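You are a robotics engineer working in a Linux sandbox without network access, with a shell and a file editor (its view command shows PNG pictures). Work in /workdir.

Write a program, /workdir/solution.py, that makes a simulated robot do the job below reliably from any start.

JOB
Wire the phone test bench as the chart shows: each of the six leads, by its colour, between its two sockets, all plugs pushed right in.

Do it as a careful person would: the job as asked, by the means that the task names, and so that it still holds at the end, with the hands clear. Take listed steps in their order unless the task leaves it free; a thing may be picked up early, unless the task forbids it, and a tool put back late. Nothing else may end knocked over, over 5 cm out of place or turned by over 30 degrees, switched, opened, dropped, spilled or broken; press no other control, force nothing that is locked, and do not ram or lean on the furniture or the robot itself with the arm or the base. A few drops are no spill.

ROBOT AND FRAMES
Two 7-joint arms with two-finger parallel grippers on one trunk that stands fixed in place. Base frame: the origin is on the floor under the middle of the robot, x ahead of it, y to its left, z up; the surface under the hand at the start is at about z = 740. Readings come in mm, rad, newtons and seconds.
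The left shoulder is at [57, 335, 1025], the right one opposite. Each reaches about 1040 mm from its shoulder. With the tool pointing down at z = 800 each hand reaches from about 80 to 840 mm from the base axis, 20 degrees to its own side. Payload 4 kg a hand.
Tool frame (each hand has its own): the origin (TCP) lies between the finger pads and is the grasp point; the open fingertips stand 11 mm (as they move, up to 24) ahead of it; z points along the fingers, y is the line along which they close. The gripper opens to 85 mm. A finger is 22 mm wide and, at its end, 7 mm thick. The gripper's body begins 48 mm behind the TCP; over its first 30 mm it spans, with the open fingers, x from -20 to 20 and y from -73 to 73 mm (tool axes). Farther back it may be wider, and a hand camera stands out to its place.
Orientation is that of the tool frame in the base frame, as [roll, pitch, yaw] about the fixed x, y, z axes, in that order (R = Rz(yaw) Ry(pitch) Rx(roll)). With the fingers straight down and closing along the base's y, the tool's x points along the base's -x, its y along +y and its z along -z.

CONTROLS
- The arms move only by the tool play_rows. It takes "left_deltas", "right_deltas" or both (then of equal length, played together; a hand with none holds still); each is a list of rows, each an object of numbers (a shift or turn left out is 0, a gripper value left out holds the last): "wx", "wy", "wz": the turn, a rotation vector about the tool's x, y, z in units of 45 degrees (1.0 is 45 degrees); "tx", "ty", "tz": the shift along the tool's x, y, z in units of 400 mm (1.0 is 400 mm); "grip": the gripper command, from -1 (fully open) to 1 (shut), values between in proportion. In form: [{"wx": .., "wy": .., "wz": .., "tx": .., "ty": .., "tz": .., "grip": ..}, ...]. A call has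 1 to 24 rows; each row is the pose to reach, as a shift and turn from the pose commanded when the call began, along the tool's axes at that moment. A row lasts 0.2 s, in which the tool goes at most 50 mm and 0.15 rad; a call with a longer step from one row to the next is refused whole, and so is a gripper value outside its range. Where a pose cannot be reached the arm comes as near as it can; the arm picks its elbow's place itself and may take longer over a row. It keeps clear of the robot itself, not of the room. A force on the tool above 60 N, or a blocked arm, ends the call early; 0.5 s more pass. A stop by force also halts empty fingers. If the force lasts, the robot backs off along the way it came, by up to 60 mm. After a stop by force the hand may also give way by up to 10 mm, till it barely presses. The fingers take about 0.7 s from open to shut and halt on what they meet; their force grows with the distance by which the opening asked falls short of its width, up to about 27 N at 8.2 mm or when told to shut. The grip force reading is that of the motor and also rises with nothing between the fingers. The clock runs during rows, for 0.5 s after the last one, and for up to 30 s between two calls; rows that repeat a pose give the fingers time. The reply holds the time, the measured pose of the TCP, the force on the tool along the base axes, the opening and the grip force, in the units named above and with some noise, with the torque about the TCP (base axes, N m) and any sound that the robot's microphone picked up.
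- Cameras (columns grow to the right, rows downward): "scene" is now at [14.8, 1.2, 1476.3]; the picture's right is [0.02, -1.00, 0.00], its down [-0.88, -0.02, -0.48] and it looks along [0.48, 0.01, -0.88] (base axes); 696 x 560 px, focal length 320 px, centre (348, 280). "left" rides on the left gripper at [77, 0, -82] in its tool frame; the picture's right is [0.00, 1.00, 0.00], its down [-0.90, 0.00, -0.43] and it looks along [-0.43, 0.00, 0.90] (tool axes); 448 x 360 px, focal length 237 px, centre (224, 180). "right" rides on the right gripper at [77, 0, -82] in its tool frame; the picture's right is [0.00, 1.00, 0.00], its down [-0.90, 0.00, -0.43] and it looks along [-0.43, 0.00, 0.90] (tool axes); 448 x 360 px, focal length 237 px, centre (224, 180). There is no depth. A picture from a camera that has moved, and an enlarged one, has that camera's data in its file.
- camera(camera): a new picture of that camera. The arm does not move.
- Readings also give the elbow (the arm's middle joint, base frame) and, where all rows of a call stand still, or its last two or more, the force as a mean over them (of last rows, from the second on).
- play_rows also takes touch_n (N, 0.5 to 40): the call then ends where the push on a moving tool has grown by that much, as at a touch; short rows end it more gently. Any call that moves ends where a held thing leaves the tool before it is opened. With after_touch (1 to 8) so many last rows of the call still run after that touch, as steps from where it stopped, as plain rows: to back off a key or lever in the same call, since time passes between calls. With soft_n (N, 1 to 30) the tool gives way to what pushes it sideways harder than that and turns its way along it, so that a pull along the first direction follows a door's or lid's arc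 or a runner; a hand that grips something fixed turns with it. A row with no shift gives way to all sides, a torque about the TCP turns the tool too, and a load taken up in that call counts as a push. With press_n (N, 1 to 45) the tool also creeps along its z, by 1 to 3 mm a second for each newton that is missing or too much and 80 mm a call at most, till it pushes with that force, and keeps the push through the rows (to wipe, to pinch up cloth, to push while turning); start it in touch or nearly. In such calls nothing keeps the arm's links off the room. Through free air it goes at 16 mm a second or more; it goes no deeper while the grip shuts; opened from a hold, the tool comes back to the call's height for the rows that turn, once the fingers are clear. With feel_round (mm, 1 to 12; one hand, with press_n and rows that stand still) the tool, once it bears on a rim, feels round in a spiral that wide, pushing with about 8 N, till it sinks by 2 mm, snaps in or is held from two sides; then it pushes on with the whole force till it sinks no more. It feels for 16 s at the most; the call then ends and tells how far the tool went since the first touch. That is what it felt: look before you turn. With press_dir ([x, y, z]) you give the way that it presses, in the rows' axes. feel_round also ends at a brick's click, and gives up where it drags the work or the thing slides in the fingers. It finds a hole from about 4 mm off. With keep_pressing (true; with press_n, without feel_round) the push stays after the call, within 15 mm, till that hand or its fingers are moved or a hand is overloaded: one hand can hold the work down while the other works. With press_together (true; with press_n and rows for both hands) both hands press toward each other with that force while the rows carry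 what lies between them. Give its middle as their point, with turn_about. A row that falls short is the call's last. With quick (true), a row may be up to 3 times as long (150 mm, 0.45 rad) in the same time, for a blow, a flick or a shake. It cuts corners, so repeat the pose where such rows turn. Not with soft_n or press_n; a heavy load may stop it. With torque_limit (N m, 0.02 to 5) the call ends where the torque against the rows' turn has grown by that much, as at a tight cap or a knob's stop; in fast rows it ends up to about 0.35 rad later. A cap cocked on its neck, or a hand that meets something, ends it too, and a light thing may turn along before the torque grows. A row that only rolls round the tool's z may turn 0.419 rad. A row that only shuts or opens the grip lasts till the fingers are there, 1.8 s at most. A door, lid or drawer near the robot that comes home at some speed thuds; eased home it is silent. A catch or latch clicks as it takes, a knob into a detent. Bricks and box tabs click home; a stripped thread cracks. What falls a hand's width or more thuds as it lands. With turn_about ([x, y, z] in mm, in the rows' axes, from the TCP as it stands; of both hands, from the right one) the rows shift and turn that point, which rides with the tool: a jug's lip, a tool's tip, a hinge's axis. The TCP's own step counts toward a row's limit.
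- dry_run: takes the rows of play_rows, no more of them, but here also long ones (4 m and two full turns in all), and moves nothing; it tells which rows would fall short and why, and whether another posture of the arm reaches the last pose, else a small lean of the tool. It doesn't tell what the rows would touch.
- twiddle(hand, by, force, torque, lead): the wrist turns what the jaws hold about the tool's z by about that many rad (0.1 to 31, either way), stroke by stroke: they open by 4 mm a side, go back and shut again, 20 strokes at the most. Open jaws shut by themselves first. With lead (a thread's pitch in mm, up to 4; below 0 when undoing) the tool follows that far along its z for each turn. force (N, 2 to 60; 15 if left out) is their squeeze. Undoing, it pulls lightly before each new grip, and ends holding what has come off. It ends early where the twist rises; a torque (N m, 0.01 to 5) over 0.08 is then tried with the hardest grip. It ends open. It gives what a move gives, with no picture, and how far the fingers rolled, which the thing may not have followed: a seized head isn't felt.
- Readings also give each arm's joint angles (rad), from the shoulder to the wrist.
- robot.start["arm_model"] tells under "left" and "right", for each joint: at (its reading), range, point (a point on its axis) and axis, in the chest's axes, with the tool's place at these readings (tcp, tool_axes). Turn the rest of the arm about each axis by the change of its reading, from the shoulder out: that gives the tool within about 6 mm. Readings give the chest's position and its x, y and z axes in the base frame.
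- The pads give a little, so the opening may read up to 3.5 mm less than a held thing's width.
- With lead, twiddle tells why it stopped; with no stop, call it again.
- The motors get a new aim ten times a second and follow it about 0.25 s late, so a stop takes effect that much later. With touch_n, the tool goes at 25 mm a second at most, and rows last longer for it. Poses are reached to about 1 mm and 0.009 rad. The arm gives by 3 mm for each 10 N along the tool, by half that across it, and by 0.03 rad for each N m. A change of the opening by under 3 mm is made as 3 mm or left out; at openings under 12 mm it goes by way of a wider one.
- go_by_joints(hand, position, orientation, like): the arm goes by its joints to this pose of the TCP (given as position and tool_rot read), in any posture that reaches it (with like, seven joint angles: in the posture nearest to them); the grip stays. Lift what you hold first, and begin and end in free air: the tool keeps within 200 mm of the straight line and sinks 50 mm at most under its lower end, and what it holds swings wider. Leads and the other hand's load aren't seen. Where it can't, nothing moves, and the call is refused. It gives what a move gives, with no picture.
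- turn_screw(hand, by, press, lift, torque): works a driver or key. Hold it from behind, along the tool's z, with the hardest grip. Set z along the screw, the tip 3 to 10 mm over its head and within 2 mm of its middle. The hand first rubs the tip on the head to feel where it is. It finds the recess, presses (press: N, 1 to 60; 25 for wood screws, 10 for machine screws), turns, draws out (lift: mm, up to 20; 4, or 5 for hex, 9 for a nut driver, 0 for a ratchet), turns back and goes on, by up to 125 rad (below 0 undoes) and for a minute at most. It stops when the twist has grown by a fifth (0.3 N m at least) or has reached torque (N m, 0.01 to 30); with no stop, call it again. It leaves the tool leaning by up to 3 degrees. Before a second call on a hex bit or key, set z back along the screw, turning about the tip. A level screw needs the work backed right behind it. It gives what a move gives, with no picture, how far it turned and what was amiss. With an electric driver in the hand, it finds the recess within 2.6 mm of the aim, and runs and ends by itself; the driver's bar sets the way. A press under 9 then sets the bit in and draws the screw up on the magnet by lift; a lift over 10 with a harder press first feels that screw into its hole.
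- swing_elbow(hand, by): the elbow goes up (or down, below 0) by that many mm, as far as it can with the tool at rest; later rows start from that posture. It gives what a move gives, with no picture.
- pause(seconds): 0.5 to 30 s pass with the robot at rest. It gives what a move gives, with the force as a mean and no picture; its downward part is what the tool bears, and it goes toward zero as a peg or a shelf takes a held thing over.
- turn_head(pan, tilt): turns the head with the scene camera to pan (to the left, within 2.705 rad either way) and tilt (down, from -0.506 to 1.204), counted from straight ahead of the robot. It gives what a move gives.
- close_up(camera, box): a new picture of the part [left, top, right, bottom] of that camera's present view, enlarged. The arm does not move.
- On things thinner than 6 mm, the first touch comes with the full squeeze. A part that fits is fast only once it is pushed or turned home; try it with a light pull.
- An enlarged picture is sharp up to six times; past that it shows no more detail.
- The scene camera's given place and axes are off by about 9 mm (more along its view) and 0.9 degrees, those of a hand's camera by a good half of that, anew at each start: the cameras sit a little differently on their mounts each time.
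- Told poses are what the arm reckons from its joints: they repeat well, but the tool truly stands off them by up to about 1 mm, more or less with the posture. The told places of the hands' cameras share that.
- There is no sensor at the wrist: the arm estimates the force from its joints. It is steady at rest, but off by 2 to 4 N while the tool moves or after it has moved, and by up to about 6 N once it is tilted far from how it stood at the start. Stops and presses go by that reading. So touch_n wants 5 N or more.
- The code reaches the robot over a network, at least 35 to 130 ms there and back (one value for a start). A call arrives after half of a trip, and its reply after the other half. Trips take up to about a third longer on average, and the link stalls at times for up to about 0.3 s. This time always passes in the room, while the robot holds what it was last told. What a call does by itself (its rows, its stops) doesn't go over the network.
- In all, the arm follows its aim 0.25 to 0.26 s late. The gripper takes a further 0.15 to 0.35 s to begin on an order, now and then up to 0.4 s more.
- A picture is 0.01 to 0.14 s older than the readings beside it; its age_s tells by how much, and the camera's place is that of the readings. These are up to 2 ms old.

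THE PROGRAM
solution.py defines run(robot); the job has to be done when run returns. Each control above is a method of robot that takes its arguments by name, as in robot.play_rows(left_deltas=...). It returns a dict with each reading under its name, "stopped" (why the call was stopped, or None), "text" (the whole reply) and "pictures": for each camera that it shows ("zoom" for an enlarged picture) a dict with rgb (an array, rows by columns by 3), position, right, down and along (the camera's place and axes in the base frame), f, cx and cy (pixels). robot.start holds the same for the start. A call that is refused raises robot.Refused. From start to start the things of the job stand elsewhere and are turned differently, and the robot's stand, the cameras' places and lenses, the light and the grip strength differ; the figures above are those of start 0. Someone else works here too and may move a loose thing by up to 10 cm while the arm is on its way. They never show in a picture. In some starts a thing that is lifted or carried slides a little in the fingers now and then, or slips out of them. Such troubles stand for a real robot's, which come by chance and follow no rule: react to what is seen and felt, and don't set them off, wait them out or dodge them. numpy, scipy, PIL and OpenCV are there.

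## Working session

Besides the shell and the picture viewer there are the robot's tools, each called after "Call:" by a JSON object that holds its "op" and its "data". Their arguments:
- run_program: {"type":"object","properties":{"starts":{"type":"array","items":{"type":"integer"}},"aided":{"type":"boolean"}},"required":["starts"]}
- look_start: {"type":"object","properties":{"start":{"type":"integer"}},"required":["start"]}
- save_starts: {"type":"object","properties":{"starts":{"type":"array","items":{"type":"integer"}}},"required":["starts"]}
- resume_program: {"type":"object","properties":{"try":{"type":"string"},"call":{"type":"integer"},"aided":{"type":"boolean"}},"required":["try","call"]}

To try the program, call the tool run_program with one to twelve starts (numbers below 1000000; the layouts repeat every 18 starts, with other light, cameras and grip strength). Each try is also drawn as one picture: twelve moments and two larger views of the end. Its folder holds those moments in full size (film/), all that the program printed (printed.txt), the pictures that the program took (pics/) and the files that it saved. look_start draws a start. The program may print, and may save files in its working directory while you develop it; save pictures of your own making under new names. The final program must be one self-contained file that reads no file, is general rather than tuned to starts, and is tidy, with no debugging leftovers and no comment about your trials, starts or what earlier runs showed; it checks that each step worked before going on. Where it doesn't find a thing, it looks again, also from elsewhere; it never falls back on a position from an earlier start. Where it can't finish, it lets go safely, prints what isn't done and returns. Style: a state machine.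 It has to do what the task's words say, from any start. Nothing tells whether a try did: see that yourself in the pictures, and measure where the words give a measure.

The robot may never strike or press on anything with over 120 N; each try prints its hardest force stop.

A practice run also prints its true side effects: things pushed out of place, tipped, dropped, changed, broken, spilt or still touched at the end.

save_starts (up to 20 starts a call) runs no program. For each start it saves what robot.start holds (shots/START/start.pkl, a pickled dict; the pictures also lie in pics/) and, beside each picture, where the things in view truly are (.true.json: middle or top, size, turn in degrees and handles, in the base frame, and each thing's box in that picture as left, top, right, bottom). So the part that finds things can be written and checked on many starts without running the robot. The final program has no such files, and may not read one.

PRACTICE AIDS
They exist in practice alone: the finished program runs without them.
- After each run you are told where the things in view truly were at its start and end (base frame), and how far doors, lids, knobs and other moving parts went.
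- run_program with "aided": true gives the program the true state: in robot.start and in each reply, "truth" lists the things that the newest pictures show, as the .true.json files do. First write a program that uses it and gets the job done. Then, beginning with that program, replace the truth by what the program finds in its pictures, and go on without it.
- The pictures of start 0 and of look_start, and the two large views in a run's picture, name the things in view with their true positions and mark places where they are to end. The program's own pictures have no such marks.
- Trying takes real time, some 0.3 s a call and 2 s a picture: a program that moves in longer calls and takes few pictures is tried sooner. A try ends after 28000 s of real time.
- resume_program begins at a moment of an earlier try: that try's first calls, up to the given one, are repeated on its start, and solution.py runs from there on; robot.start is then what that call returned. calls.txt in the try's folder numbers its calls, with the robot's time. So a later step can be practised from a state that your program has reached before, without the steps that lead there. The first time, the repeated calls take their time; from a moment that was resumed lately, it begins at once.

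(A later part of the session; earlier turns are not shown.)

```bash
cd /workdir/dev; cat src/55_hand.py; cat sm.py dbg.py
```

```text
# -------------------------------------------------------------- handling one plug

# Where to feel for a hole: along the camera's view, which is less sure, and across it.
POKES = ([(along, 0.0) for along in (0, 1.4, -1.4, 2.8, -2.8)]
         + list(product((0.7, -0.7, 2.1, -2.1), (0.9, -0.9))) + [(4.2, 0.0), (-4.2, 0.0)])


class Handling:
    """One arm's work on one plug, from looking at it to letting go of it."""

    def __init__(self, transfer, planner, table):
        self.transfer, self.planner, self.table = transfer, planner, table
        self.arm, self.plug, self.bench = transfer.arm, transfer.plug, planner.bench
        self.shape = SHAPES[self.plug.kind]
        self.width = upright_frame(self.plug)[1]
        self.held = None     # the plug's pose in the tool's frame
        self.seat = None     # its pose once it is home
        self.unloaded = None   # the force reading just before it meets the socket

    def sight(self, points, margin):
        """A close-up of the points from the hand, ready for fitting, and the tool's pose in it."""
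        picture, tool = self.arm.look(np.vstack([cube_round(point, margin) for point in points]))
        return Sight(picture, self.plug.colour, self.arm.cameras.gain[self.arm.name]), tool

    def viewpoints(self):
        """Two poses near the hand from which its camera sees the plug from either side."""
        arm, ahead = self.arm, unit(self.plug.pose.R[:, 0] * (1, 1, 0))
        left = np.cross(Z, ahead)
        past_fingers = np.tan(np.radians(self.transfer.lean - 32))
        shifts = np.array([side * left - share * (38 + (HOVER + rise) * past_fingers) * ahead + rise * Z
                           for share in (1, 0.5) for rise in (0, 40) for side in range(-100, 101, 20)])
        p, R = arm.aim.p + shifts, np.broadcast_to(arm.aim.R, (len(shifts), 3, 3))
        q, miss = arm.chain.solve(np.tile(arm.joints, (len(p), 1)), p, R, 6)
        free = (miss < 0.01) & (arm.chain.margin(q) > 0.03) & (arm.room.hand_clearance(p, R, 30.0) > 8)
        costs = np.where(free, 0, 1e3) + shifts[:, 2] / 2 + np.abs(shifts @ left) / 4
        costs[len(costs) // 2:] += 50
        costs += np.maximum(p[:, 0] - self.bench.origin[0] + 60, 0) / 2
        base = np.abs((shifts @ left)[:, None] - shifts @ left)
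        pairs = costs[:, None] + costs + 2 * np.abs(base - 120)
        if pairs.min() >= 1e3:
            raise Trouble("there is no room to look at the plug")
        return [Pose(p[i], R[i]) for i in np.unravel_index(pairs.argmin(), pairs.shape)]

    def measure(self):
        """Go over the plug and find its exact pose from two sides."""
        arm, rough = self.arm, self.plug
        arm.travel(self.transfer.posture)
        hover, middle, pictures = arm.aim, rough.pose.at(-12, 0, 0), []
        for view in self.viewpoints():
            arm.move(view, gap=self.width + OPENING, rest=2)
            pictures.append(arm.look(cube_round(middle + 5 * Z, (32, 32, 8)))[0])
        arm.move(hover)
        self.balance(pictures)
        sights = [Sight(picture, rough.colour, arm.cameras.gain[arm.name]) for picture in pictures]
        rise = (self.table.eye - middle) / (self.table.eye - middle)[2]
        body, fits = plug_parts(rough.kind)[0], []
        for height, pitch in ((0, 0), (5, 15), (12, 5), (14, 35), (26, 20), (40, 45)):
            for roll in (0, 45) if rough.kind == "banana" else (0, 45, -45, 90):
                guess = Pose(middle + height * rise, rough.pose.R @ turn(Y, pitch) @ turn(X, roll))
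                pose, score = fit_plug(sights, rough.kind, guess @ Pose((12, 0, 0), np.eye(3)),
                                       (8, 8, 8, 15, 15, 15), (7, 5, 3.5, 2.5, 1.5, 1))
                under_table = self.bench.origin[2] - pose.at(body)[:, 2].min()
                fits.append((score - 0.1 * max(under_table - 1, 0) - 0.04 * bool(roll), pose))
            if height and max(score for score, _ in fits) > 0.8:
                break
        pose, score = fit_plug(sights, rough.kind, max(fits, key=lambda fit: fit[0])[1], (3, 3, 3, 8, 8, 8),
                               (1.2, 0.8, 0.6, 0.6))
        if score < 0.45:
            raise Trouble(f"the {rough.colour} plug is not where it was seen")
        self.plug = rough._replace(pose=pose, score=score)
        note('  fine', pose.p - self.bench.origin, pose.R[2], round(score, 2), 'moved', pose.p - rough.pose.p)  #DBG

    def balance(self, pictures):
        """Take the hand camera's colour balance from the table top in its pictures."""
        grid = level_grid(self.bench.origin + (TABLE_EDGE + 10, -450, 0), (220, 900), 5.0)
        colours = np.concatenate([picture.sample(grid)[picture.shows(grid)] for picture in pictures])
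        colours = colours[colours[:, 0] > 1.2 * colours[:, 2] + 10]
        if len(colours) > 30:
            self.arm.cameras.gain[self.arm.name] = TABLE_PAINT / np.median(colours, axis=0)

    def grip(self, floor):
        """Come down on the plug and shut the fingers on it."""
        arm = self.arm
        transfer = self.planner.best(self.plug, self.transfer.socket, floor, arm)
        if transfer is None:
            raise Trouble("the plug lies awkwardly")
        self.transfer, self.seat = transfer, transfer.seat
        frame, self.width = upright_frame(self.plug)
        grasp = transfer.grasp
        arm.move(grasp + Z * HOVER, grasp + Z * 16, stride=20, gap=self.width + OPENING, rest=2)
        sight = self.sight([frame.at(-12, 0, 0)], 24)[0]
        pose, score = fit_plug([sight], self.plug.kind, self.plug.pose, (3, 3, 0.5, 3, 1, 4), (3, 2, 1, 0.6))
        shift = (pose.at(-12, 0, 0) - self.plug.pose.at(-12, 0, 0)) * (1, 1, 0)
        if score < 0.35:
            raise Trouble("the plug has moved")
        grasp = grasp + shift
        stop = arm.play(arm.rows_through([grasp + Z * 8, grasp], 3, 0.05) + [grasp], touch_n=7)
        if stop and arm.pose.p[2] > grasp.p[2] + 4.5:
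            raise Trouble("something is in the fingers' way")
        arm.set_gap(0)
        if not -2.0 < arm.gap - self.width < (2.8 if self.plug.kind == "banana" else 1.4):
            raise Trouble(f"the fingers stand {arm.gap} mm apart on a plug of {self.width} mm")
        self.held = self.between_fingers(arm.pose.inverse() @ pose)
        note('  grip', transfer.lean, round(transfer.cost, 1), arm.gap, shift, round(score, 2), stop, self.held.p)  #DBG

    def between_fingers(self, pose):
        """The pose that the flat pads force on a plug."""
        axes = axes_from(pose.R[:, 0] * (1, 0, 1), X)
        on_edge = self.width != self.shape.width
        corner = self.plug.kind == "banana" and self.arm.gap > 12
        return Pose(pose.p * (1, 0, 1), axes @ turn(X, 90 * on_edge + 45 * corner))

    def check_hold(self):
        """See where the plug sits in the fingers now."""
        arm, pin = self.arm, self.shape.pin
        if arm.gap < self.width - 3:
            self.held = None
            raise Trouble(f"the {self.plug.colour} plug slipped out of the fingers")
        points = (arm.pose @ self.held).at([(pin, 0, 0), (-self.shape.length, 0, 0)])
        sight, tool = self.sight(points, 9)
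        pose, score = fit_plug([sight], self.plug.kind, tool @ self.held, (2, 1, 0.3, 1, 0.5, 0.5), (3, 2, 1, 0.6, 0.6))
        note('  hold', rel(self.held, tool.inverse() @ pose), round(score, 2), arm.gap, arm.force)  #DBG
        tip = (tool.inverse() @ pose).at(pin, 0, 0)
        self.held = Pose(tip - pin * self.held.R[:, 0], self.held.R)

    def carry(self):
        """Lift the plug and bring it upright in front of its socket."""
        lifted, middle, front = self.transfer.carry
        self.arm.move(lifted, stride=12, rest=2)
        self.check_hold()
        self.arm.move(middle, front, stride=20, swing=0.1, rest=0)

    def tool_for(self, height):
        """The tool's pose that holds the plug this high over its seat."""
        return (self.seat + height * Z) @ self.held.inverse()

    @property
    def height(self):
        return (self.arm.pose @ self.held).p[2] - self.seat.p[2]

    def line_up(self):
        """Hold the plug over its socket, high enough to see into it, and find both in the camera."""
        arm, pin = self.arm, self.shape.pin
        camera_height = (self.tool_for(0) @ arm.mount).p[2] - self.seat.p[2]
        arm.move(self.tool_for(max(pin + 14, 48 - camera_height)), stride=10, rest=2)
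        self.unloaded = arm.force
        self.check_hold()
        picture = arm.look(cube_round(self.seat.p, 20))[0]
        reach, step = 7, 0.2
        response = socket_response(picture, self.seat.p, self.plug.kind, reach, step)
        seen = self.seat.p + np.r_[np.array(np.unravel_index(response.argmax(), response.shape)) * step - reach, 0]
        ray, towards = seen - picture.pose.p, self.seat.R[:, 2]
        seen = seen + ray * ((self.seat.p - seen) @ towards) / (ray @ towards)
        note('  socket', (seen - self.seat.p) @ self.seat.R, round(response.max(), 2))  #DBG
        if response.max() > 0.45:
            self.seat = Pose(seen, self.seat.R)

    def feel_rim(self):
        """Touch the socket beside its hole, to learn at which height the tip meets it."""
        arm, pin, aside = self.arm, self.shape.pin, 4 * self.seat.R[:, 1]
        arm.move(self.tool_for(pin + 3) + aside, stride=6)
        for depth in (3, 5, 7, 9):
            arm.move(self.tool_for(pin - depth) + aside, stride=1.5, rest=2)
            if self.height > pin - depth + 1.6:
                note('  rim', round(self.height - pin, 2), arm.force)  #DBG
                self.seat = self.seat + (self.height - pin) * Z
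                arm.move(self.tool_for(pin + 2.5) + aside, stride=3, rest=0)
                return
        raise Trouble(f"the {self.plug.colour} plug does not meet its socket")

    def find_hole(self):
        """Poke lightly about the socket's middle till the tip sinks in."""
        arm, pin, middle = self.arm, self.shape.pin, self.seat
        for along, across in POKES:
            self.seat = Pose(middle.at(0, across, along), middle.R)
            arm.move(self.tool_for(pin + 2.5), stride=4)
            for depth, sunk in ((4.0, 0.35), (6.5, 1.6)):
                arm.move(self.tool_for(pin - depth), stride=1.5, rest=2)
                note('  poke', along, across, depth, (middle.inverse() @ arm.pose @ self.held).at(pin, 0, 0), arm.force)  #DBG
                if pin - self.height < sunk:
                    break
                self.seat = Pose(np.r_[(arm.pose @ self.held).p[:2], middle.p[2]], middle.R)
            else:
                return
            arm.move(self.tool_for(pin + 2.5), stride=3, rest=0)
        raise Trouble(f"the {self.plug.colour} plug does not enter {self.transfer.socket}")

    def push_home(self, most):
        """Push the plug down, against the arm's give, till the force has grown to that much."""
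        arm = self.arm
        for height in np.arange(min(self.height - 4, 1), -16, -1.5):
            arm.play(arm.rows_through([self.tool_for(height)], 2, 0.1) + [self.tool_for(height)])
            note('  push', round(height, 1), (self.seat.inverse() @ arm.pose @ self.held).p, arm.force - self.unloaded)  #DBG
            if arm.force[2] - self.unloaded[2] > most or self.height < -2:
                break
        arm.move(self.tool_for(self.height), stride=3)

    def gap_under(self):
        """How far the plug is seen to stand out of its socket."""
        sight = self.sight(self.seat.at([(0, 0, 0), (-self.shape.length - 6, 0, 0)]), 10)[0]
        fits = [fit_plug([sight], self.plug.kind, self.seat + gap * Z, (2, 1, 0.1, 1, 0.5, 1), (2, 1, 0.6, 0.6))
                for gap in (0, 2, 4, 6, 8)]
        pose, score = max(fits, key=lambda fit: fit[1])
        note('  seated', rel(self.seat, pose)[:2], round(score, 2), [(round(p.p[2] - self.seat.p[2], 1), round(s, 2)) for p, s in fits])  #DBG
        return pose.p[2] - self.seat.p[2]

    def let_go(self):
        """Open the fingers and draw the hand back from the socket, out from among the cords."""
        arm = self.arm
        arm.set_gap(self.width + 12)
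        self.held = None
        back = -unit(arm.aim.R[:, 2] * (1, 1, 0))
        arm.move(arm.aim + 25 * back + 5 * Z, self.transfer.carry[2], stride=10, rest=2)
        self.gap_under()  #DBG
        arm.withdraw()
# compact summary of runs: python3 sm.py 012
import sys,glob,re
for d in sorted(glob.glob(f'/workdir/runs/{sys.argv[1]}*')):
    print('#',d.split('/')[-1]); out=''
    for l in open(d+'/notes.txt'):
        w=l.split(); v=re.findall(r'-?\d+\.?\d*',l)
        if l.startswith('=='):
            if out: print(out)
            out=f'{w[1][:3]} {w[2][:3]}.{w[3][:4]} {w[4][0]}{w[5]} c{w[6]} @{w[-2]}'+(' HI' if 'floor 4' in l else ''); np_=0; pk=0
        elif l.startswith('  fine'): out+=f' f{v[6]}'+(f' z{v[2]}' if float(v[2])>7 else '')
        elif l.startswith('  hold'): out+=f' h{float(v[0]):.1f}/{v[6][1:]}'
        elif l.startswith('  socket'): out+=f' s{v[3][1:]}'
        elif l.startswith('  rim'): out+=f' rim{float(v[0]):.1f}'
        elif l.startswith('  poke'):
            if v[2]=='4.0': np_+=1
            last=f' p{np_}({float(v[5]):.1f})'
        elif l.startswith('  push'):
            if last: out+=last; last=''
            pk=max(pk,float(v[6])); lp=f' P{-float(v[1]):.1f}/{pk:.0f}N'; out=re.sub(r' P[-\d.]+/\d+N$','',out)+lp
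        elif l.startswith('  seated'): out+=f' g{-float(v[0]):.1f}/{v[2][1:]}'
        elif l.startswith(('TROUBLE','END','Traceback')) or 'Error' in l or 'stopped' in l: out+=' !'+(l.strip()[:100].replace('TROUBLE ','') if 'stopped' not in l else '' if 'withdraw' in l else 'stop@'+w[2])
    print(out)


# ---- development only
import pickle as _pickle, time as _time, traceback as _tb
np.set_printoptions(precision=2, suppress=True, linewidth=200)
class Logged:
    def __init__(s, robot):
        s._r = robot; s.start = robot.start; s.Refused = robot.Refused; s.log = []; s.clock = 0; s.t0=_time.time()
    def __getattr__(s, name):
        f = getattr(s._r, name)
        def call(**k):
            try: r = f(**k)
            except s.Refused as e:
                s.log.append((name, k, 'REFUSED ' + str(e))); print('   refused', name, e); raise
            s.clock = r.get('clock', s.clock)
            rr = dict(r)
            if 'pictures' in rr:
                rr['pictures'] = {c: dict(p, rgb=cv2.imencode('.png', np.asarray(p['rgb']))[1]) for c, p in rr['pictures'].items()}
            s.log.append((name, k, rr))
            if r.get('stopped'): print('   stopped', len(s.log), name, r['stopped'])
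            return r
        return call
    def save(s, **extra):
        _pickle.dump(dict(start=s.start, log=s.log, **extra), open('log.pkl', 'wb'))
import builtins as _b
_logf = open('notes.txt', 'w')
def note(*a): _b.print(*a, file=_logf); _logf.flush()
def rel(a,b):
    d=a.inverse()@b; return np.r_[d.p,np.degrees(rotation_vector(d.R))]
def print(*a): note('PRINT',*a)
def run(robot):
    robot=Logged(robot); job=None
    try:
        job=Job(robot); job.run(); note('END',len(job.plugged),robot.clock,round(_time.time()-robot.t0),'cpu',round(_time.process_time()))
    except Exception: note(_tb.format_exc())
    finally:
        robot.save(origin=job.bench.origin,error=job.cameras.error,yaw=job.bench.yaw,offsets=job.bench.offsets,gain=job.cameras.gain)
```

```bash
cd /workdir/dev; python3 sm.py 014
```

```text
# 014_start10
red met.in l45 c1.2 @51 HI f0.81 h-0.9/.58 h0.2/.44 s.95 rim0.1 p11(1.2) P7.0/23N h0.3/.42 g-1.0/.16
whi tes.in l45 c1.3 @132 f0.87 h-0.0/.54 h-0.0/.2 s.84 rim-0.0 p1(-1.2) P-0.5/20N h0.0/.13 g-0.3/.69
whi sup.usb r45 c1.3 @180 f0.9 h0.1/.58 h0.0/.24 s.51 rim-0.2 p1(-0.6) P-0.6/19N h-0.1/.25 g-0.0/.43
yel pho.plus r30 c3.8 @226 f0.9 h1.1/.64 h0.1/.37 s.92 rim-1.2 p3(-2.7) P-0.1/22N h-0.0/.43 g1.1/.88
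gre sup.eart l45 c1.3 @277 f0.83 h-0.1/.63 h-0.1/.58 s.96 rim0.2 p1(-1.8) P-0.1/23N h0.1/.52 g-0.5/.84
gre ear.poin l45 c2.5 @323 f0.82 h0.0/.56 h0.1/.5 s.73 rim0.4 p5(-3.7) P9.5/23N h-0.8/.54 g0.5/.12
bla pho.minu r45 c1.3 @377 HI f0.77 h-0.0/.43 h-0.4/.41 s.94 rim1.1 p3(-1.0) P-0.1/24N h0.1/.39 g4.5/.16
bla sup.minu l37 c2.4 @429 f0.68 h0.3/.26 h0.0/.26 s.94 rim0.8 p1(-1.0) P-0.1/23N h0.1/.35 g-0.9/.71
blu tes.out r45 c1.3 @475 f0.82 h0.9/.6 h-0.2/.41 s.86 rim-0.9 p1(-0.8) P-0.4/25N h-0.3/.4 g0.5/.88
blu pho.usb r45 c1.5 @522 f0.71 h-0.3/.17 !the right arm did not arrive: None 537
blu pho.usb r45 c1.6 @547 HI f0.73 h0.7/.2 !the right arm did not arrive: None 562
blu pho.usb r45 c1.6 @572 HI f0.81 z7.17 h0.5/.43 !the right arm did not arrive: None 587 !END 9 969.1 1039 cpu 47
# 014_start13
yel pho.plus r37 c2.0 @51 f0.92 h-1.5/.48 h0.0/.3 s.96 rim1.2 p1(-0.6) P-0.1/24N h-0.1/.56 g-1.2/.86
yel met.out r45 c1.4 @100 HI f0.86 h1.4/.37 h0.5/.39 s.97 rim0.7 p1(1.4) P-0.5/21N h-0.2/.39 g-0.6/.77
red met.in l37 c1.7 @147 f0.82 h0.6/.58 h-0.1/.33 s.94 rim0.1 p1(-1.4) P-0.1/23N h-0.1/.61 g-0.3/.86
whi sup.usb r45 c1.2 @195 f0.94 h-0.4/.51 h-0.0/.17 s.91 rim0.7 p1(-1.1) P-0.4/18N h-0.4/.31 g-1.0/.49
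whi tes.in l45 c1.9 @242 f0.82 h0.4/.64 h0.0/.16 s.86 rim0.2 p1(-0.0) P-0.4/19N h-0.2/.19 g-0.2/.68
blu pho.usb r45 c1.4 @290 f0.87 h-1.1/.56 h-0.0/.51 s.93 rim1.1 !the blue plug does not enter phone usb 367
gre sup.eart l45 c1.2 @377 HI f0.87 h1.1/.64 h-0.1/.48 s.97 rim-0.1 p3(-2.3) P-0.1/22N h0.0/.41 g0.2/.8
gre ear.poin l30 c3.4 @429 f0.89 h0.9/.51 h0.1/.45 s.76 rim-0.3 p1(-1.7) P-0.1/24N h0.0/.49 g-0.1/.92
bla pho.minu r45 c1.4 @476 !the black plug is not where it was seen 483
blu tes.out r45 c1.4 @491 f0.84 h-0.3/.58 h-0.0/.52 s.89 rim1.3 p1(-0.1) P-0.2/21N h-0.1/.62 g-0.8/.78
blu pho.usb r30 c2.9 @539 f0.86 h0.7/.55 h0.1/.3 s.94 rim0.9 !the blue plug does not enter phone usb 609
blu pho.usb r30 c3.1 @618 f0.77 h0.4/.56 h0.0/.42 s.95 rim0.9 !the blue plug does not enter phone usb 688
bla pho.minu r45 c1.4 @697 f0.46 h-0.8/.41 h0.0/.28 s.96 rim0.7 p5(-4.0) P8.4/22N h-0.2/.51 g6.0/.65
bla sup.minu l45 c1.7 @751 f0.66 z7.48 h1.3/.21 h-0.4/.49 s.95 rim0.7 p2(1.5) P-0.4/24N h0.9/.46 g-0.5/.82 !END 10 1290.7 1358 cpu 46
# 014_start15
red met.in l45 c1.2 @53 f0.93 h0.8/.62 h0.0/.4 s.92 rim-0.3 p1(-1.6) P-0.1/22N h0.1/.34 g0.1/.83
whi tes.in l45 c1.4 @99 f0.92 h0.9/.57 h0.1/.22 s.9 rim-0.2 p1(-0.5) P-0.6/23N h-0.5/.19 g0.3/.7
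whi sup.usb r45 c1.3 @146 f0.96 h0.2/.18 h1.0/.18 s.96 rim-0.3 p1(-0.9) P-0.3/20N h-0.6/.27 g0.1/.53
blu tes.out r45 c1.4 @192 f0.8 h0.6/.55 h-0.2/.33 s.92 rim0.4 p1(-0.9) P-0.7/25N h-0.2/.6 g-0.1/.66
blu pho.usb r53 c2.9 @238 f0.86 h0.6/.59 h0.1/.53 s.95 rim-0.0 !the blue plug does not enter phone usb 310
blu pho.usb r53 c3.2 @320 f0.87 h-0.3/.53 h0.4/.52 s.95 rim-0.1 p6(-0.2) P0.2/23N h-0.2/.53 g0.1/.82
gre sup.eart l45 c1.6 @381 f0.9 h0.7/.61 h-0.0/.29 s.94 rim-0.5 p1(-1.7) P0.1/23N h0.5/.24 g0.0/.83
gre ear.poin l45 c1.9 @424 f0.75 h0.2/.58 h-0.0/.26 s.72 rim-0.4 p1(-1.3) P0.1/23N h-0.1/.27 g0.1/.87
bla pho.minu l45 c1.2 @468 f0.59 h0.8/.26 h-0.1/.27 s.93 rim0.3 p1(-0.3) P-0.4/23N h-0.1/.45 g-0.1/.68
bla sup.minu l45 c1.9 @516 f0.74 h0.6/.26 h-0.1/.38 s.95 rim-0.8 p3(-1.7) P-0.1/25N h-0.0/.43 g-1.1/.82 !END 9 888.7 947 cpu 36
# 014_start16
red met.in l45 c1.3 @51 f0.89 h0.6/.64 h-0.1/.58 s.95 rim-0.4 p1(-1.5) P0.0/22N h-0.1/.58 g-0.1/.88
yel met.out r45 c1.3 @97 f0.93 h0.9/.52 h1.6/.39 s.97 rim-0.5 p1(-1.0) P-0.0/22N h0.2/.41 g0.3/.86
yel pho.plus l37 c2.5 @143 f0.93 h0.5/.51 h0.0/.27 s.94 rim0.2 p1(-0.2) P3.8/23N h-0.2/.51 g4.3/.97
whi sup.usb r45 c1.3 @189 f0.93 h1.6/.41 h1.4/.26 s.95 rim-0.5 p1(-0.1) P-0.6/24N h-0.7/.27 g0.2/.46
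whi tes.in l45 c1.3 @236 f0.84 h0.6/.31 h0.0/.2 s.76 rim-0.2 p1(-0.4) P-0.7/23N h-0.4/.13 g0.3/.67
blu tes.out r45 c1.6 @283 f0.72 h2.2/.49 h0.0/.56 s.92 rim-0.5 p1(-0.4) P-0.7/24N h-0.6/.49 g0.3/.84
gre sup.eart l45 c1.5 @328 f0.88 h0.5/.61 h-0.0/.49 s.95 rim-0.2 p1(-1.4) P-0.2/22N h-0.1/.58 g-0.0/.85
gre ear.poin l45 c2.5 @372 f0.84 h1.2/.29 h-0.0/.59 s.71 rim0.0 p1(-0.9) P-0.2/26N h-0.1/.59 g0.1/.86
bla sup.minu r45 c1.4 @416 f0.69 h0.2/.2 h2.2/.41 s.97 rim-0.3 p1(-0.8) P-0.2/23N h0.8/.46 g0.7/.85
bla pho.minu r45 c2.0 @463 f0.63 h0.1/.24 h0.1/.2 s.95 rim0.3 p1(-0.8) P-0.1/25N h-0.0/.32 g0.4/.64 !END 10 747.2 783 cpu 39
# 014_start7
red met.in l45 c1.2 @51 f0.9 h0.3/.63 h-0.2/.52 s.94 rim0.2 p1(-1.3) P0.0/25N h-0.1/.56 g-0.2/.83
whi sup.usb r45 c1.3 @99 f0.96 h1.1/.58 h0.1/.21 s.95 rim0.2 p1(-0.5) P-0.5/21N h-0.5/.24 g-0.1/.38
whi tes.in l37 c1.8 @146 HI f0.96 h0.8/.48 h0.0/.13 s.9 rim0.2 p1(-0.3) P-0.5/20N h0.4/.13 g0.0/.49
yel pho.plus r30 c3.1 @194 f0.95 h-1.3/.53 h-0.1/.5 s.92 rim0.2 p3(-2.4) P0.2/25N h-0.8/.52 g-0.1/.86
blu tes.out r45 c1.3 @245 f0.71 h1.3/.36 h0.1/.38 s.92 rim0.2 p1(-0.4) P-0.8/24N h-0.1/.39 g-0.2/.58
blu pho.usb r45 c2.0 @292 f0.65 !the plug lies awkwardly 299
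blu pho.usb r45 c2.0 @307 f0.6 h0.9/.51 h0.2/.35 s.93 rim0.4 !the blue plug does not enter phone usb 378
gre sup.eart l45 c1.3 @387 f0.89 h0.2/.6 h-0.0/.49 s.96 rim0.4 p3(-2.5) P-0.4/25N h-0.1/.55 g-0.7/.85
gre ear.poin l37 c2.7 @439 f0.82 h-0.0/.27 h0.0/.28 s.72 rim0.4 p1(-1.7) P-0.3/24N h-0.0/.51 g-0.5/.86
bla pho.minu r45 c1.5 @484 f0.66 h-0.7/.21 h-0.3/.39 s.85 rim0.4 p1(-1.1) P0.0/23N h0.1/.35 g-0.4/.54
bla sup.minu r45 c1.5 @530 f0.67 h1.6/.27 h0.1/.34 s.95 rim1.0 p1(-0.6) P3.6/22N h-0.3/.32 g4.5/.86
blu pho.usb r45 c1.5 @576 f0.76 !the plug lies awkwardly 583 !END 9 923.9 994 cpu 45
# 014_start8
red met.in l45 c1.2 @51 HI f0.88 h0.7/.57 h0.1/.39 s.93 rim0.4 p1(-1.5) P-0.0/23N h-0.1/.4 g-0.1/.85
yel pho.plus l45 c1.2 @97 f0.91 h0.5/.59 h0.0/.42 s.94 rim0.1 p1(-0.4) P-0.1/18N h-0.2/.47 g-0.5/.78
yel met.out r30 c2.7 @145 f0.81 h1.1/.55 h0.2/.34 s.94 rim-0.0 p1(-0.6) P-0.3/23N h-0.1/.41 g-0.7/.82
whi sup.usb r45 c1.3 @191 HI f0.91 h1.4/.54 h0.1/.25 s.91 rim0.1 p1(0.1) P-0.7/22N h-0.4/.35 g0.2/.42
whi tes.in l37 c2.2 @238 f0.96 h0.4/.6 h0.9/.15 s.83 rim-0.5 p1(0.1) P-0.6/22N h-0.4/.19 g-0.1/.45
blu tes.out r45 c1.8 @286 f0.74 h1.3/.46 h-0.0/.43 s.88 rim-0.0 p1(-0.6) P-0.7/23N h-0.3/.43 g-0.5/.93
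gre ear.poin l45 c2.8 @331 f0.92 h0.1/.57 h-0.0/.38 s.68 rim0.6 p1(0.5) P-0.2/25N h0.0/.37 g-0.3/.85
gre sup.eart l37 c2.3 @375 HI f0.78 h0.9/.59 h-0.0/.41 s.95 rim0.5 p1(-0.1) P-0.2/23N h0.6/.51 g-0.2/.55
bla sup.minu r45 c1.4 @418 f0.63 h1.6/.38 h-0.1/.34 s.95 rim0.0 p1(-1.0) P0.1/23N h0.2/.39 g-0.6/.83
bla pho.minu l45 c1.5 @465 f0.69 h0.7/.29 !the left arm did not arrive: None 480
bla pho.minu l45 c1.6 @490 f0.72 h0.7/.23 !the left arm did not arrive: None 505
bla pho.minu l45 c1.7 @515 f0.58 h0.7/.27 !the left arm did not arrive: None 530 !END 9 838.0 906 cpu 48
```

```bash
cd /workdir/dev; cat src/45_table.py src/40_plugs.py; cat pv.py setup.py t13.py
```

```text
# ------------------------------------------------------- the table seen from above

Plug = namedtuple("Plug", "colour kind pose score")
PLAN_CORNER, PLAN_SIZE = np.array([TABLE_EDGE + 2, -600, 6]), (480, 1160)


def plug_stamp(outlines, colour):
    """Weights that add up to 1 on a plug whose body, tip and neck have these corners."""
    cells = np.moveaxis(np.mgrid[-35:36, -35:36], 0, -1)
    body, tip, neck = (beyond_hull(cells, corners) for corners in outlines)
    around = (body > 0) & (body < 4) & (tip > 0) & (neck > 0)
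    body, tip, neck = body < -0.5, (tip < 0) & (body > 0), (neck < -0.5) & (body > 0)
    metal = 0.0 if colour == "white" else -0.2
    return np.float32(sum(weight * area / max(area.sum(), 1)
                          for weight, area in ((0.8, body), (0.2, neck), (-0.8, around), (metal, tip))))


class Table:
    """A plan of the table from the head's camera, 1 mm to the cell, with the leads on it."""

    def __init__(self, cameras, bench):
        self.cameras, self.bench = cameras, bench
        self.first = None
        self.corner = self.eye = self.likeness = None

    def look(self):
        self.corner = self.bench.origin + PLAN_CORNER
        grid = level_grid(self.corner, PLAN_SIZE, 1.0)
        whole = self.cameras.whole("scene")
        self.eye, plan = whole.pose.p, whole.sample(grid)
        for along in (350, -380, 0):
            picture = self.cameras.enlarge("scene", whole, cube_round(self.bench.origin + (-75, along, 10), (215, 200, 0)))
            shown = picture.shows(grid, 3)
            plan[shown] = picture.sample(grid)[shown]
        self.cameras.gain["scene"] = TABLE_PAINT / np.median(plan[10:220, 170:1030], axis=(0, 1))
        plan = cv2.GaussianBlur(plan * np.float32(self.cameras.gain["scene"]), (0, 0), 0.6)
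        if self.first is None:
            self.first = plan
        changed = cv2.GaussianBlur(np.abs(np.log((plan + 10) / (self.first + 10))).max(-1), (0, 0), 1) > 0.2
        open_table = (grid[..., 0] < self.bench.origin[0] + CASE_FRONT - 3) & (
            np.abs(grid[..., 1] - self.bench.origin[1]) < 490)
        self.likeness = {colour: likeness * (open_table | changed)
                         for colour, likeness in likenesses(plan, np.ones(3)).items()}

    def cell(self, points):
        """Where in the plan points appear, as (row, column)."""
        rays = np.asarray(points, float) - self.eye
        return (self.eye + rays * (self.corner[2] - self.eye[2]) / rays[..., 2:] - self.corner)[..., :2]

    def point(self, cell, height):
        """The point at this height over the table that appears in a cell."""
        ray = self.corner + np.r_[cell, 0] - self.eye
        return self.eye + ray * (self.bench.origin[2] + height - self.eye[2]) / ray[2]

    def values(self, image, points):
        return ndimage.map_coordinates(image, np.moveaxis(self.cell(points), -1, 0), order=1)

    def resting_point(self, cell, half_height):
        """The same for something that lies on an instrument, if that is seen there, or on the table."""
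        for case in CASES:
            x, y, _ = self.point(cell, case.height + half_height) - self.bench.origin
            if CASE_FRONT < x < case.back and case.right < y < case.left:
                return self.point(cell, case.height + half_height)
        return self.point(cell, half_height)

    def loose_plugs(self, colour, plugged):
        """The plugs of a lead that are in none of its sockets, as far as they are seen."""
        likeness = self.likeness[colour].copy()
        kinds = [SOCKETS[name].kind for name in CHART[colour].sockets if name not in plugged]
        for name in set(CHART[colour].sockets) & set(plugged):
            ends = self.cell(self.bench.place(name) + np.outer((0, 32), Z))[:, ::-1].astype(int)
            cv2.line(likeness, tuple(ends[0]), tuple(ends[1]), 0, 26)
        padded = np.pad(likeness, 48)
        blobs = cv2.GaussianBlur(likeness, (0, 0), 3.5)
        spots = []
        for _ in range(5):
            row, column = np.unravel_index(blobs.argmax(), blobs.shape)
            if blobs.max() < 0.4:
                break
            cv2.circle(blobs, (int(column), int(row)), 24, 0, -1)
            patch = padded[row:row + 97, column:column + 97]
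            spots.append({kind: self.match_plug(patch, np.array([row, column]), colour, kind) for kind in set(kinds)})
        best, best_total = [], 0
        for choice in product(range(len(spots) + 1), repeat=len(kinds)):
            plugs = [spots[i][kind] for i, kind in zip(choice, kinds) if i < len(spots) and spots[i][kind].score > 0.4]
            total = sum(plug.score for plug in plugs)
            if total > best_total and (len(plugs) < 2 or np.linalg.norm(plugs[0].pose.p - plugs[1].pose.p) > 10):
                best, best_total = plugs, total
        return best

    def match_plug(self, patch, cell, colour, kind):
        shape, parts, best = SHAPES[kind], plug_parts(kind), None
        middle = self.resting_point(cell, shape.height / 2)
        for heading in range(0, 360, 5):
            axes = turn(Z, heading)
            pose = Pose(middle + shape.length / 2 * axes[:, 0], axes)
            stamp = plug_stamp([self.cell(pose.at(part)) - cell for part in parts], colour)
            match = cv2.matchTemplate(patch, stamp, cv2.TM_CCORR)
            if best is None or match.max() > best.score:
                shift = np.r_[np.unravel_index(match.argmax(), match.shape), 13] - 13
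                best = Plug(colour, kind, pose + shift, float(match.max()))
        return best

    def trace(self, colour, ends):
        """The cells of a lead's cord between two points, in steps of 2 mm."""
        cost = 1 / (0.03 + cv2.GaussianBlur(self.likeness[colour], (0, 0), 1.0)[::2, ::2] ** 2)
        number = np.arange(cost.size).reshape(cost.shape)
        here = number[1:-1, 1:-1].ravel()
        ways = [(0, 1), (1, 0), (1, 1), (1, -1)]
        there = np.concatenate([here + rows * cost.shape[1] + columns for rows, columns in ways])
        here, lengths = np.tile(here, 4), np.repeat(np.linalg.norm(ways, axis=1), len(here))
        graph = sparse.csr_matrix((lengths * (cost.flat[here] + cost.flat[there]), (here, there)), (cost.size,) * 2)
        first, last = (number[tuple(np.clip(cell // 2, 1, np.array(cost.shape) - 2).astype(int))]
                       for cell in self.cell(ends))
        before = dijkstra(graph, directed=False, indices=last, return_predecessors=True)[1]
        path = [first]
        while path[-1] != last:
            path.append(before[path[-1]])
        return 2 * np.column_stack(np.unravel_index(path, cost.shape))

    def lies_on(self, upper, lower, cords):
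        """Whether one lead's cord or plug is seen across the cord of another."""
        cells = cords[lower]
        cells = np.vstack([cells, (cells[1:] + cells[:-1]) // 2])
        hidden = cells[self.likeness[upper][tuple(cells.T)] > self.likeness[lower][tuple(cells.T)] + 0.4]
        return bool(np.any(np.linalg.norm(hidden[:, None] - cords[upper], axis=-1) < 8))
# --------------------------------------------------------------- seeing the plugs

# Colours as they look once the table top is balanced to TABLE_PAINT.
PAINTS = {
    "green": [(68, 157, 86), (25, 75, 32)],
    "red": [(211, 68, 62), (120, 30, 26)],
    "white": [(250, 245, 236), (170, 163, 152)],
    "yellow": [(226, 186, 53), (150, 118, 26)],
    "blue": [(69, 112, 199), (36, 58, 108)],
    "black": [(63, 62, 61), (25, 24, 23)],
    "room": [TABLE_PAINT, (100, 81, 57), (116, 152, 128), (148, 177, 197), (105, 89, 153), (215, 125, 50)],
}


def likenesses(image, gain):
    """For each lead, how much each pixel has its colour rather than any other (0 to 1)."""
    def features(rgb):
        r, g, b = np.moveaxis(np.log(np.float32(rgb) + 5), -1, 0)
        return np.stack([r - g, b - g, 0.1 * (r + g + b)], -1)

    seen = features(image * np.float32(gain))
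    apart = {name: np.sqrt(np.min([((seen - f) ** 2).sum(-1) for f in features(paints)], axis=0))
             for name, paints in PAINTS.items()}
    result = {}
    for colour in CHART:
        other = np.min([d for name, d in apart.items() if name != colour], axis=0)
        result[colour] = np.clip(2 * other / (other + apart[colour] + 0.02) - 0.5, 0, 1)
    return result


def plug_parts(kind):
    """The corners of a plug's three convex parts: body, metal tip and neck."""
    def ring(x, width, height, bevel):
        w, h = width / 2, height / 2
        return [(x, sy * y, sz * z) for y, z in ((w, h - bevel), (w - bevel, h)) for sy in (-1, 1) for sz in (-1, 1)]

    s = SHAPES[kind]
    taper, narrowing, rounding = (3.0, 1.7, 0.29) if kind == "banana" else (1.5, 1.3, 0.05)
    body = [p for x, less in ((0, 1.5), (-0.75, 0), (0.75 - s.length, 0), (-s.length, 1.5))
            for p in ring(x, s.width - less, s.height - less, s.bevel)]
    tip = [p for x, less in ((0, 0), (s.pin - taper, 0), (s.pin, narrowing))
           for p in ring(x, s.pin_width - less, s.pin_height - less, rounding * (s.pin_height - less))]
    return np.array(body), np.array(tip), np.array(ring(-s.length, 7, 7, 2) + ring(-s.length - NECK, 5, 5, 1.5))


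def beyond_hull(points, corners):
    """How far points of a plane lie outside the convex hull of the corners (inside: below 0)."""
    hull = cv2.convexHull(np.float32(corners))[:, 0]
    normals = np.float32(unit((np.roll(hull, -1, 0) - hull)[:, ::-1] * (1, -1)))
    return (np.tensordot(normals, np.float32(points), (1, -1)).T - (normals * hull).sum(1)).T.max(0)


class Sight:
    """One picture, made ready for fitting a plug of one colour."""

    def __init__(self, picture, colour, gain, covers=()):
        self.picture = picture
        self.tones = cv2.GaussianBlur(np.sqrt(picture.rgb.astype(np.float32)), (0, 0), 0.8)
        self.likeness = likenesses(self.tones ** 2, gain)[colour]
        self.covers = [picture.project(corners) for corners in covers]

    def outline(self, pose, parts):
        """Points of the body's and the tip's outline: in the plug's frame, their normals, their part."""
        pixels = [self.picture.project(pose.at(part)) for part in parts]
        spacing = 1.3 / self.picture.mm_per_pixel(pose.p)
        found = []
        for index in (0, 1):
            order = cv2.convexHull(np.float32(pixels[index]), returnPoints=False)[:, 0]
            along = pixels[index][np.roll(order, -1)] - pixels[index][order]
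            counts = np.round(np.linalg.norm(along, axis=1) / spacing).astype(int)
            edge = np.repeat(np.arange(len(order)), counts)
            share = ((np.arange(len(edge)) - (np.cumsum(counts) - counts)[edge] + 0.5) / counts[edge])[:, None]
            points = (1 - share) * parts[index][order[edge]] + share * parts[index][np.roll(order, -1)[edge]]
            normals = unit(along[edge][:, ::-1] * (1, -1))
            beyond = self.picture.project(pose.at(points)) + 0.3 * spacing * normals
            keep = np.all((beyond > 3) & (beyond < self.picture.size - 3), axis=1)
            for cover in pixels[:index] + pixels[index + 1:] + self.covers:
                keep &= beyond_hull(beyond, cover) > 0
            found.append((points[keep], normals[keep], np.full(keep.sum(), index)))
        return [np.concatenate(column) for column in zip(*found)]

    def edges(self, pose, parts, reach):
        """How far outward (mm) the edge is seen from each outline point, how clearly, and the slopes."""
        points, normals, part = self.outline(pose, parts)
        scale = self.picture.mm_per_pixel(pose.p)
        step = max(0.5 * scale, reach / 24)
        offsets = np.arange(-round(reach / step) - 5, round(reach / step) + 6) * step
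        lines = self.picture.project(pose.at(points))[:, None] + normals[:, None] * offsets[:, None] / scale
        if not len(lines):
            return np.zeros(0), np.zeros(0), np.zeros((0, 6)), part
        tones, likeness = sample(self.tones, lines), sample(self.likeness, lines)
        change = np.linalg.norm(tones[:, 6:-4] - tones[:, 4:-6], axis=-1) / min(2 * step / scale, 3)
        inside, outside = likeness[:, :-10], likeness[:, 10:]
        fitting = np.where(part[:, None] == 0, (0.1 + inside) * (1.1 - outside), 0.6)
        strength = np.sqrt(change) * fitting * np.exp(-0.5 * (offsets[5:-5] / (0.7 * reach)) ** 2)
        near = np.abs(np.arange(change.shape[1]) - strength.argmax(1)[:, None]) <= 3
        peak = np.maximum(change * near - 0.6 * (change * near).max(1, keepdims=True), 0) + 1e-9 * near
        clear = np.minimum(strength.max(1) / 0.45, 1)

        camera = self.picture.pose
        local = (pose.at(points) - camera.p) @ camera.R
        across = np.column_stack([normals, -(normals * local[:, :2]).sum(1) / local[:, 2]]) @ camera.R.T @ pose.R
        return peak @ offsets[5:-5] / peak.sum(1), clear, np.hstack([across, np.cross(points, across)]), part


def fit_plug(sights, kind, guess, spread, reaches):
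    """Fit a plug's outline to the pictures.

    The spread tells how far it may be from the guess: along its three axes (mm)
    and about them (degrees).  Returns the pose, and the share of the body's
    outline that is found again in the pictures.
    """
    parts, pose = plug_parts(kind), guess
    stiffness = np.diag(1 / np.r_[spread[:3], np.radians(spread[3:])] ** 2)
    for reach in reaches:
        found, clear, slopes, part = (np.concatenate(c) for c in zip(*[s.edges(pose, parts, reach) for s in sights]))
        if len(found) < 8:
            return guess, 0.0
        away = guess.inverse() @ pose
        drift, step = np.r_[away.p, rotation_vector(away.R)], np.zeros(6)
        for tolerance in (0.5, 0.3, 0.2, 0.15):
            weights = clear / (1 + ((found - slopes @ step) / (tolerance * reach)) ** 2) ** 2 / (0.5 * reach) ** 2
            step = np.linalg.solve(slopes.T * weights @ slopes + stiffness,
                                   slopes.T @ (weights * found) - stiffness @ drift)
        pose = pose @ Pose(step[:3], Rotation.from_rotvec(step[3:]).as_matrix())
    agrees = clear * np.exp(-0.5 * ((found - slopes @ step) / (0.35 * reach)) ** 2)
    return pose, float(agrees[part == 0].sum() / max((part == 0).sum(), 8))
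# python3 pv.py run idx idx ... : montage of the pictures at/after those log indices
exec(open('replay.py').read())
def pics(run,ids,cols=4,out='/tmp/a.png'):
    L=pickle.load(open(glob.glob('/workdir/runs/'+run)[0]+'/log.pkl','rb'))['log']; ims=[]
    for i in ids:
        n=1
        if isinstance(i,tuple): i,n=i
        while n:
            if isinstance(L[i][2],dict) and L[i][0] in('close_up','camera'):
                c,p=list(L[i][2]['pictures'].items())[0]; im=cv2.imdecode(p['rgb'],cv2.IMREAD_UNCHANGED)
                if im.shape[1]==448: im=im[::-1,::-1]
                im=cv2.resize(im,(448,360),interpolation=cv2.INTER_AREA).copy(); cv2.putText(im,f'{run[-2:]}:{i}',(3,14),0,0.5,(255,0,255)); ims.append(im); n-=1
            i+=1
    return ims
def sheet(ims,cols=4,out='/tmp/a.png'):
    while len(ims)%cols: ims.append(ims[0]*0)
    save(out,np.vstack([np.hstack(ims[i:i+cols]) for i in range(0,len(ims),cols)]))
if __name__=='__main__':
    ims=[]
    for a in sys.argv[1:]:
        if 'start' in a: run=a
        else: ims+=pics(run,[tuple(map(int,a.split('+'))) if '+' in a else int(a)])
    sheet(ims)
exec(open('t6.py').read().split("for s in range(18)")[0])
def put(a,q):
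    p,R=a.chain.forward(q)[:2]
    a.reading=dict(a.reading,**{a.name+'_joint angles':q,a.name+'_position':p,a.name+'_tool_rot':Rotation.from_matrix(R).as_euler('xyz')}); a.aim=a.pose
def note(*a): pass
def setup(s):
    d=data[s]; robot=Fake(d); robot.start=d['start']; J=Job(robot); J.cameras.error=d['error']; J.bench.origin=d['origin']
    J.table.look(); J.room.furnish(J.bench.origin,[])
    for a in J.arms: put(a,PARKING); a.parked=True
    return J
exec(open('replay.py').read())
L=loadlog(sys.argv[1]); a,b=int(sys.argv[2]),int(sys.argv[3])
prev=None
for i,(n,k,r) in enumerate(L['log']):
    if a<=i<=b and n=='play_rows':
        h='left' if 'left_deltas' in k else 'right'
        row=k[h+'_deltas'][-1]; R=Rotation.from_euler('xyz',r[h+'_tool_rot']).as_matrix()
        print(i,len(k[h+'_deltas']),R@np.array([row['tx'],row['ty'],row['tz']])*400,np.array(r[h+'_position']),np.degrees(r[h+'_tool_rot']),np.array(r[h+'_wrist_force']),np.array(r[h+'_wrist_torque']),r['clock'])
```

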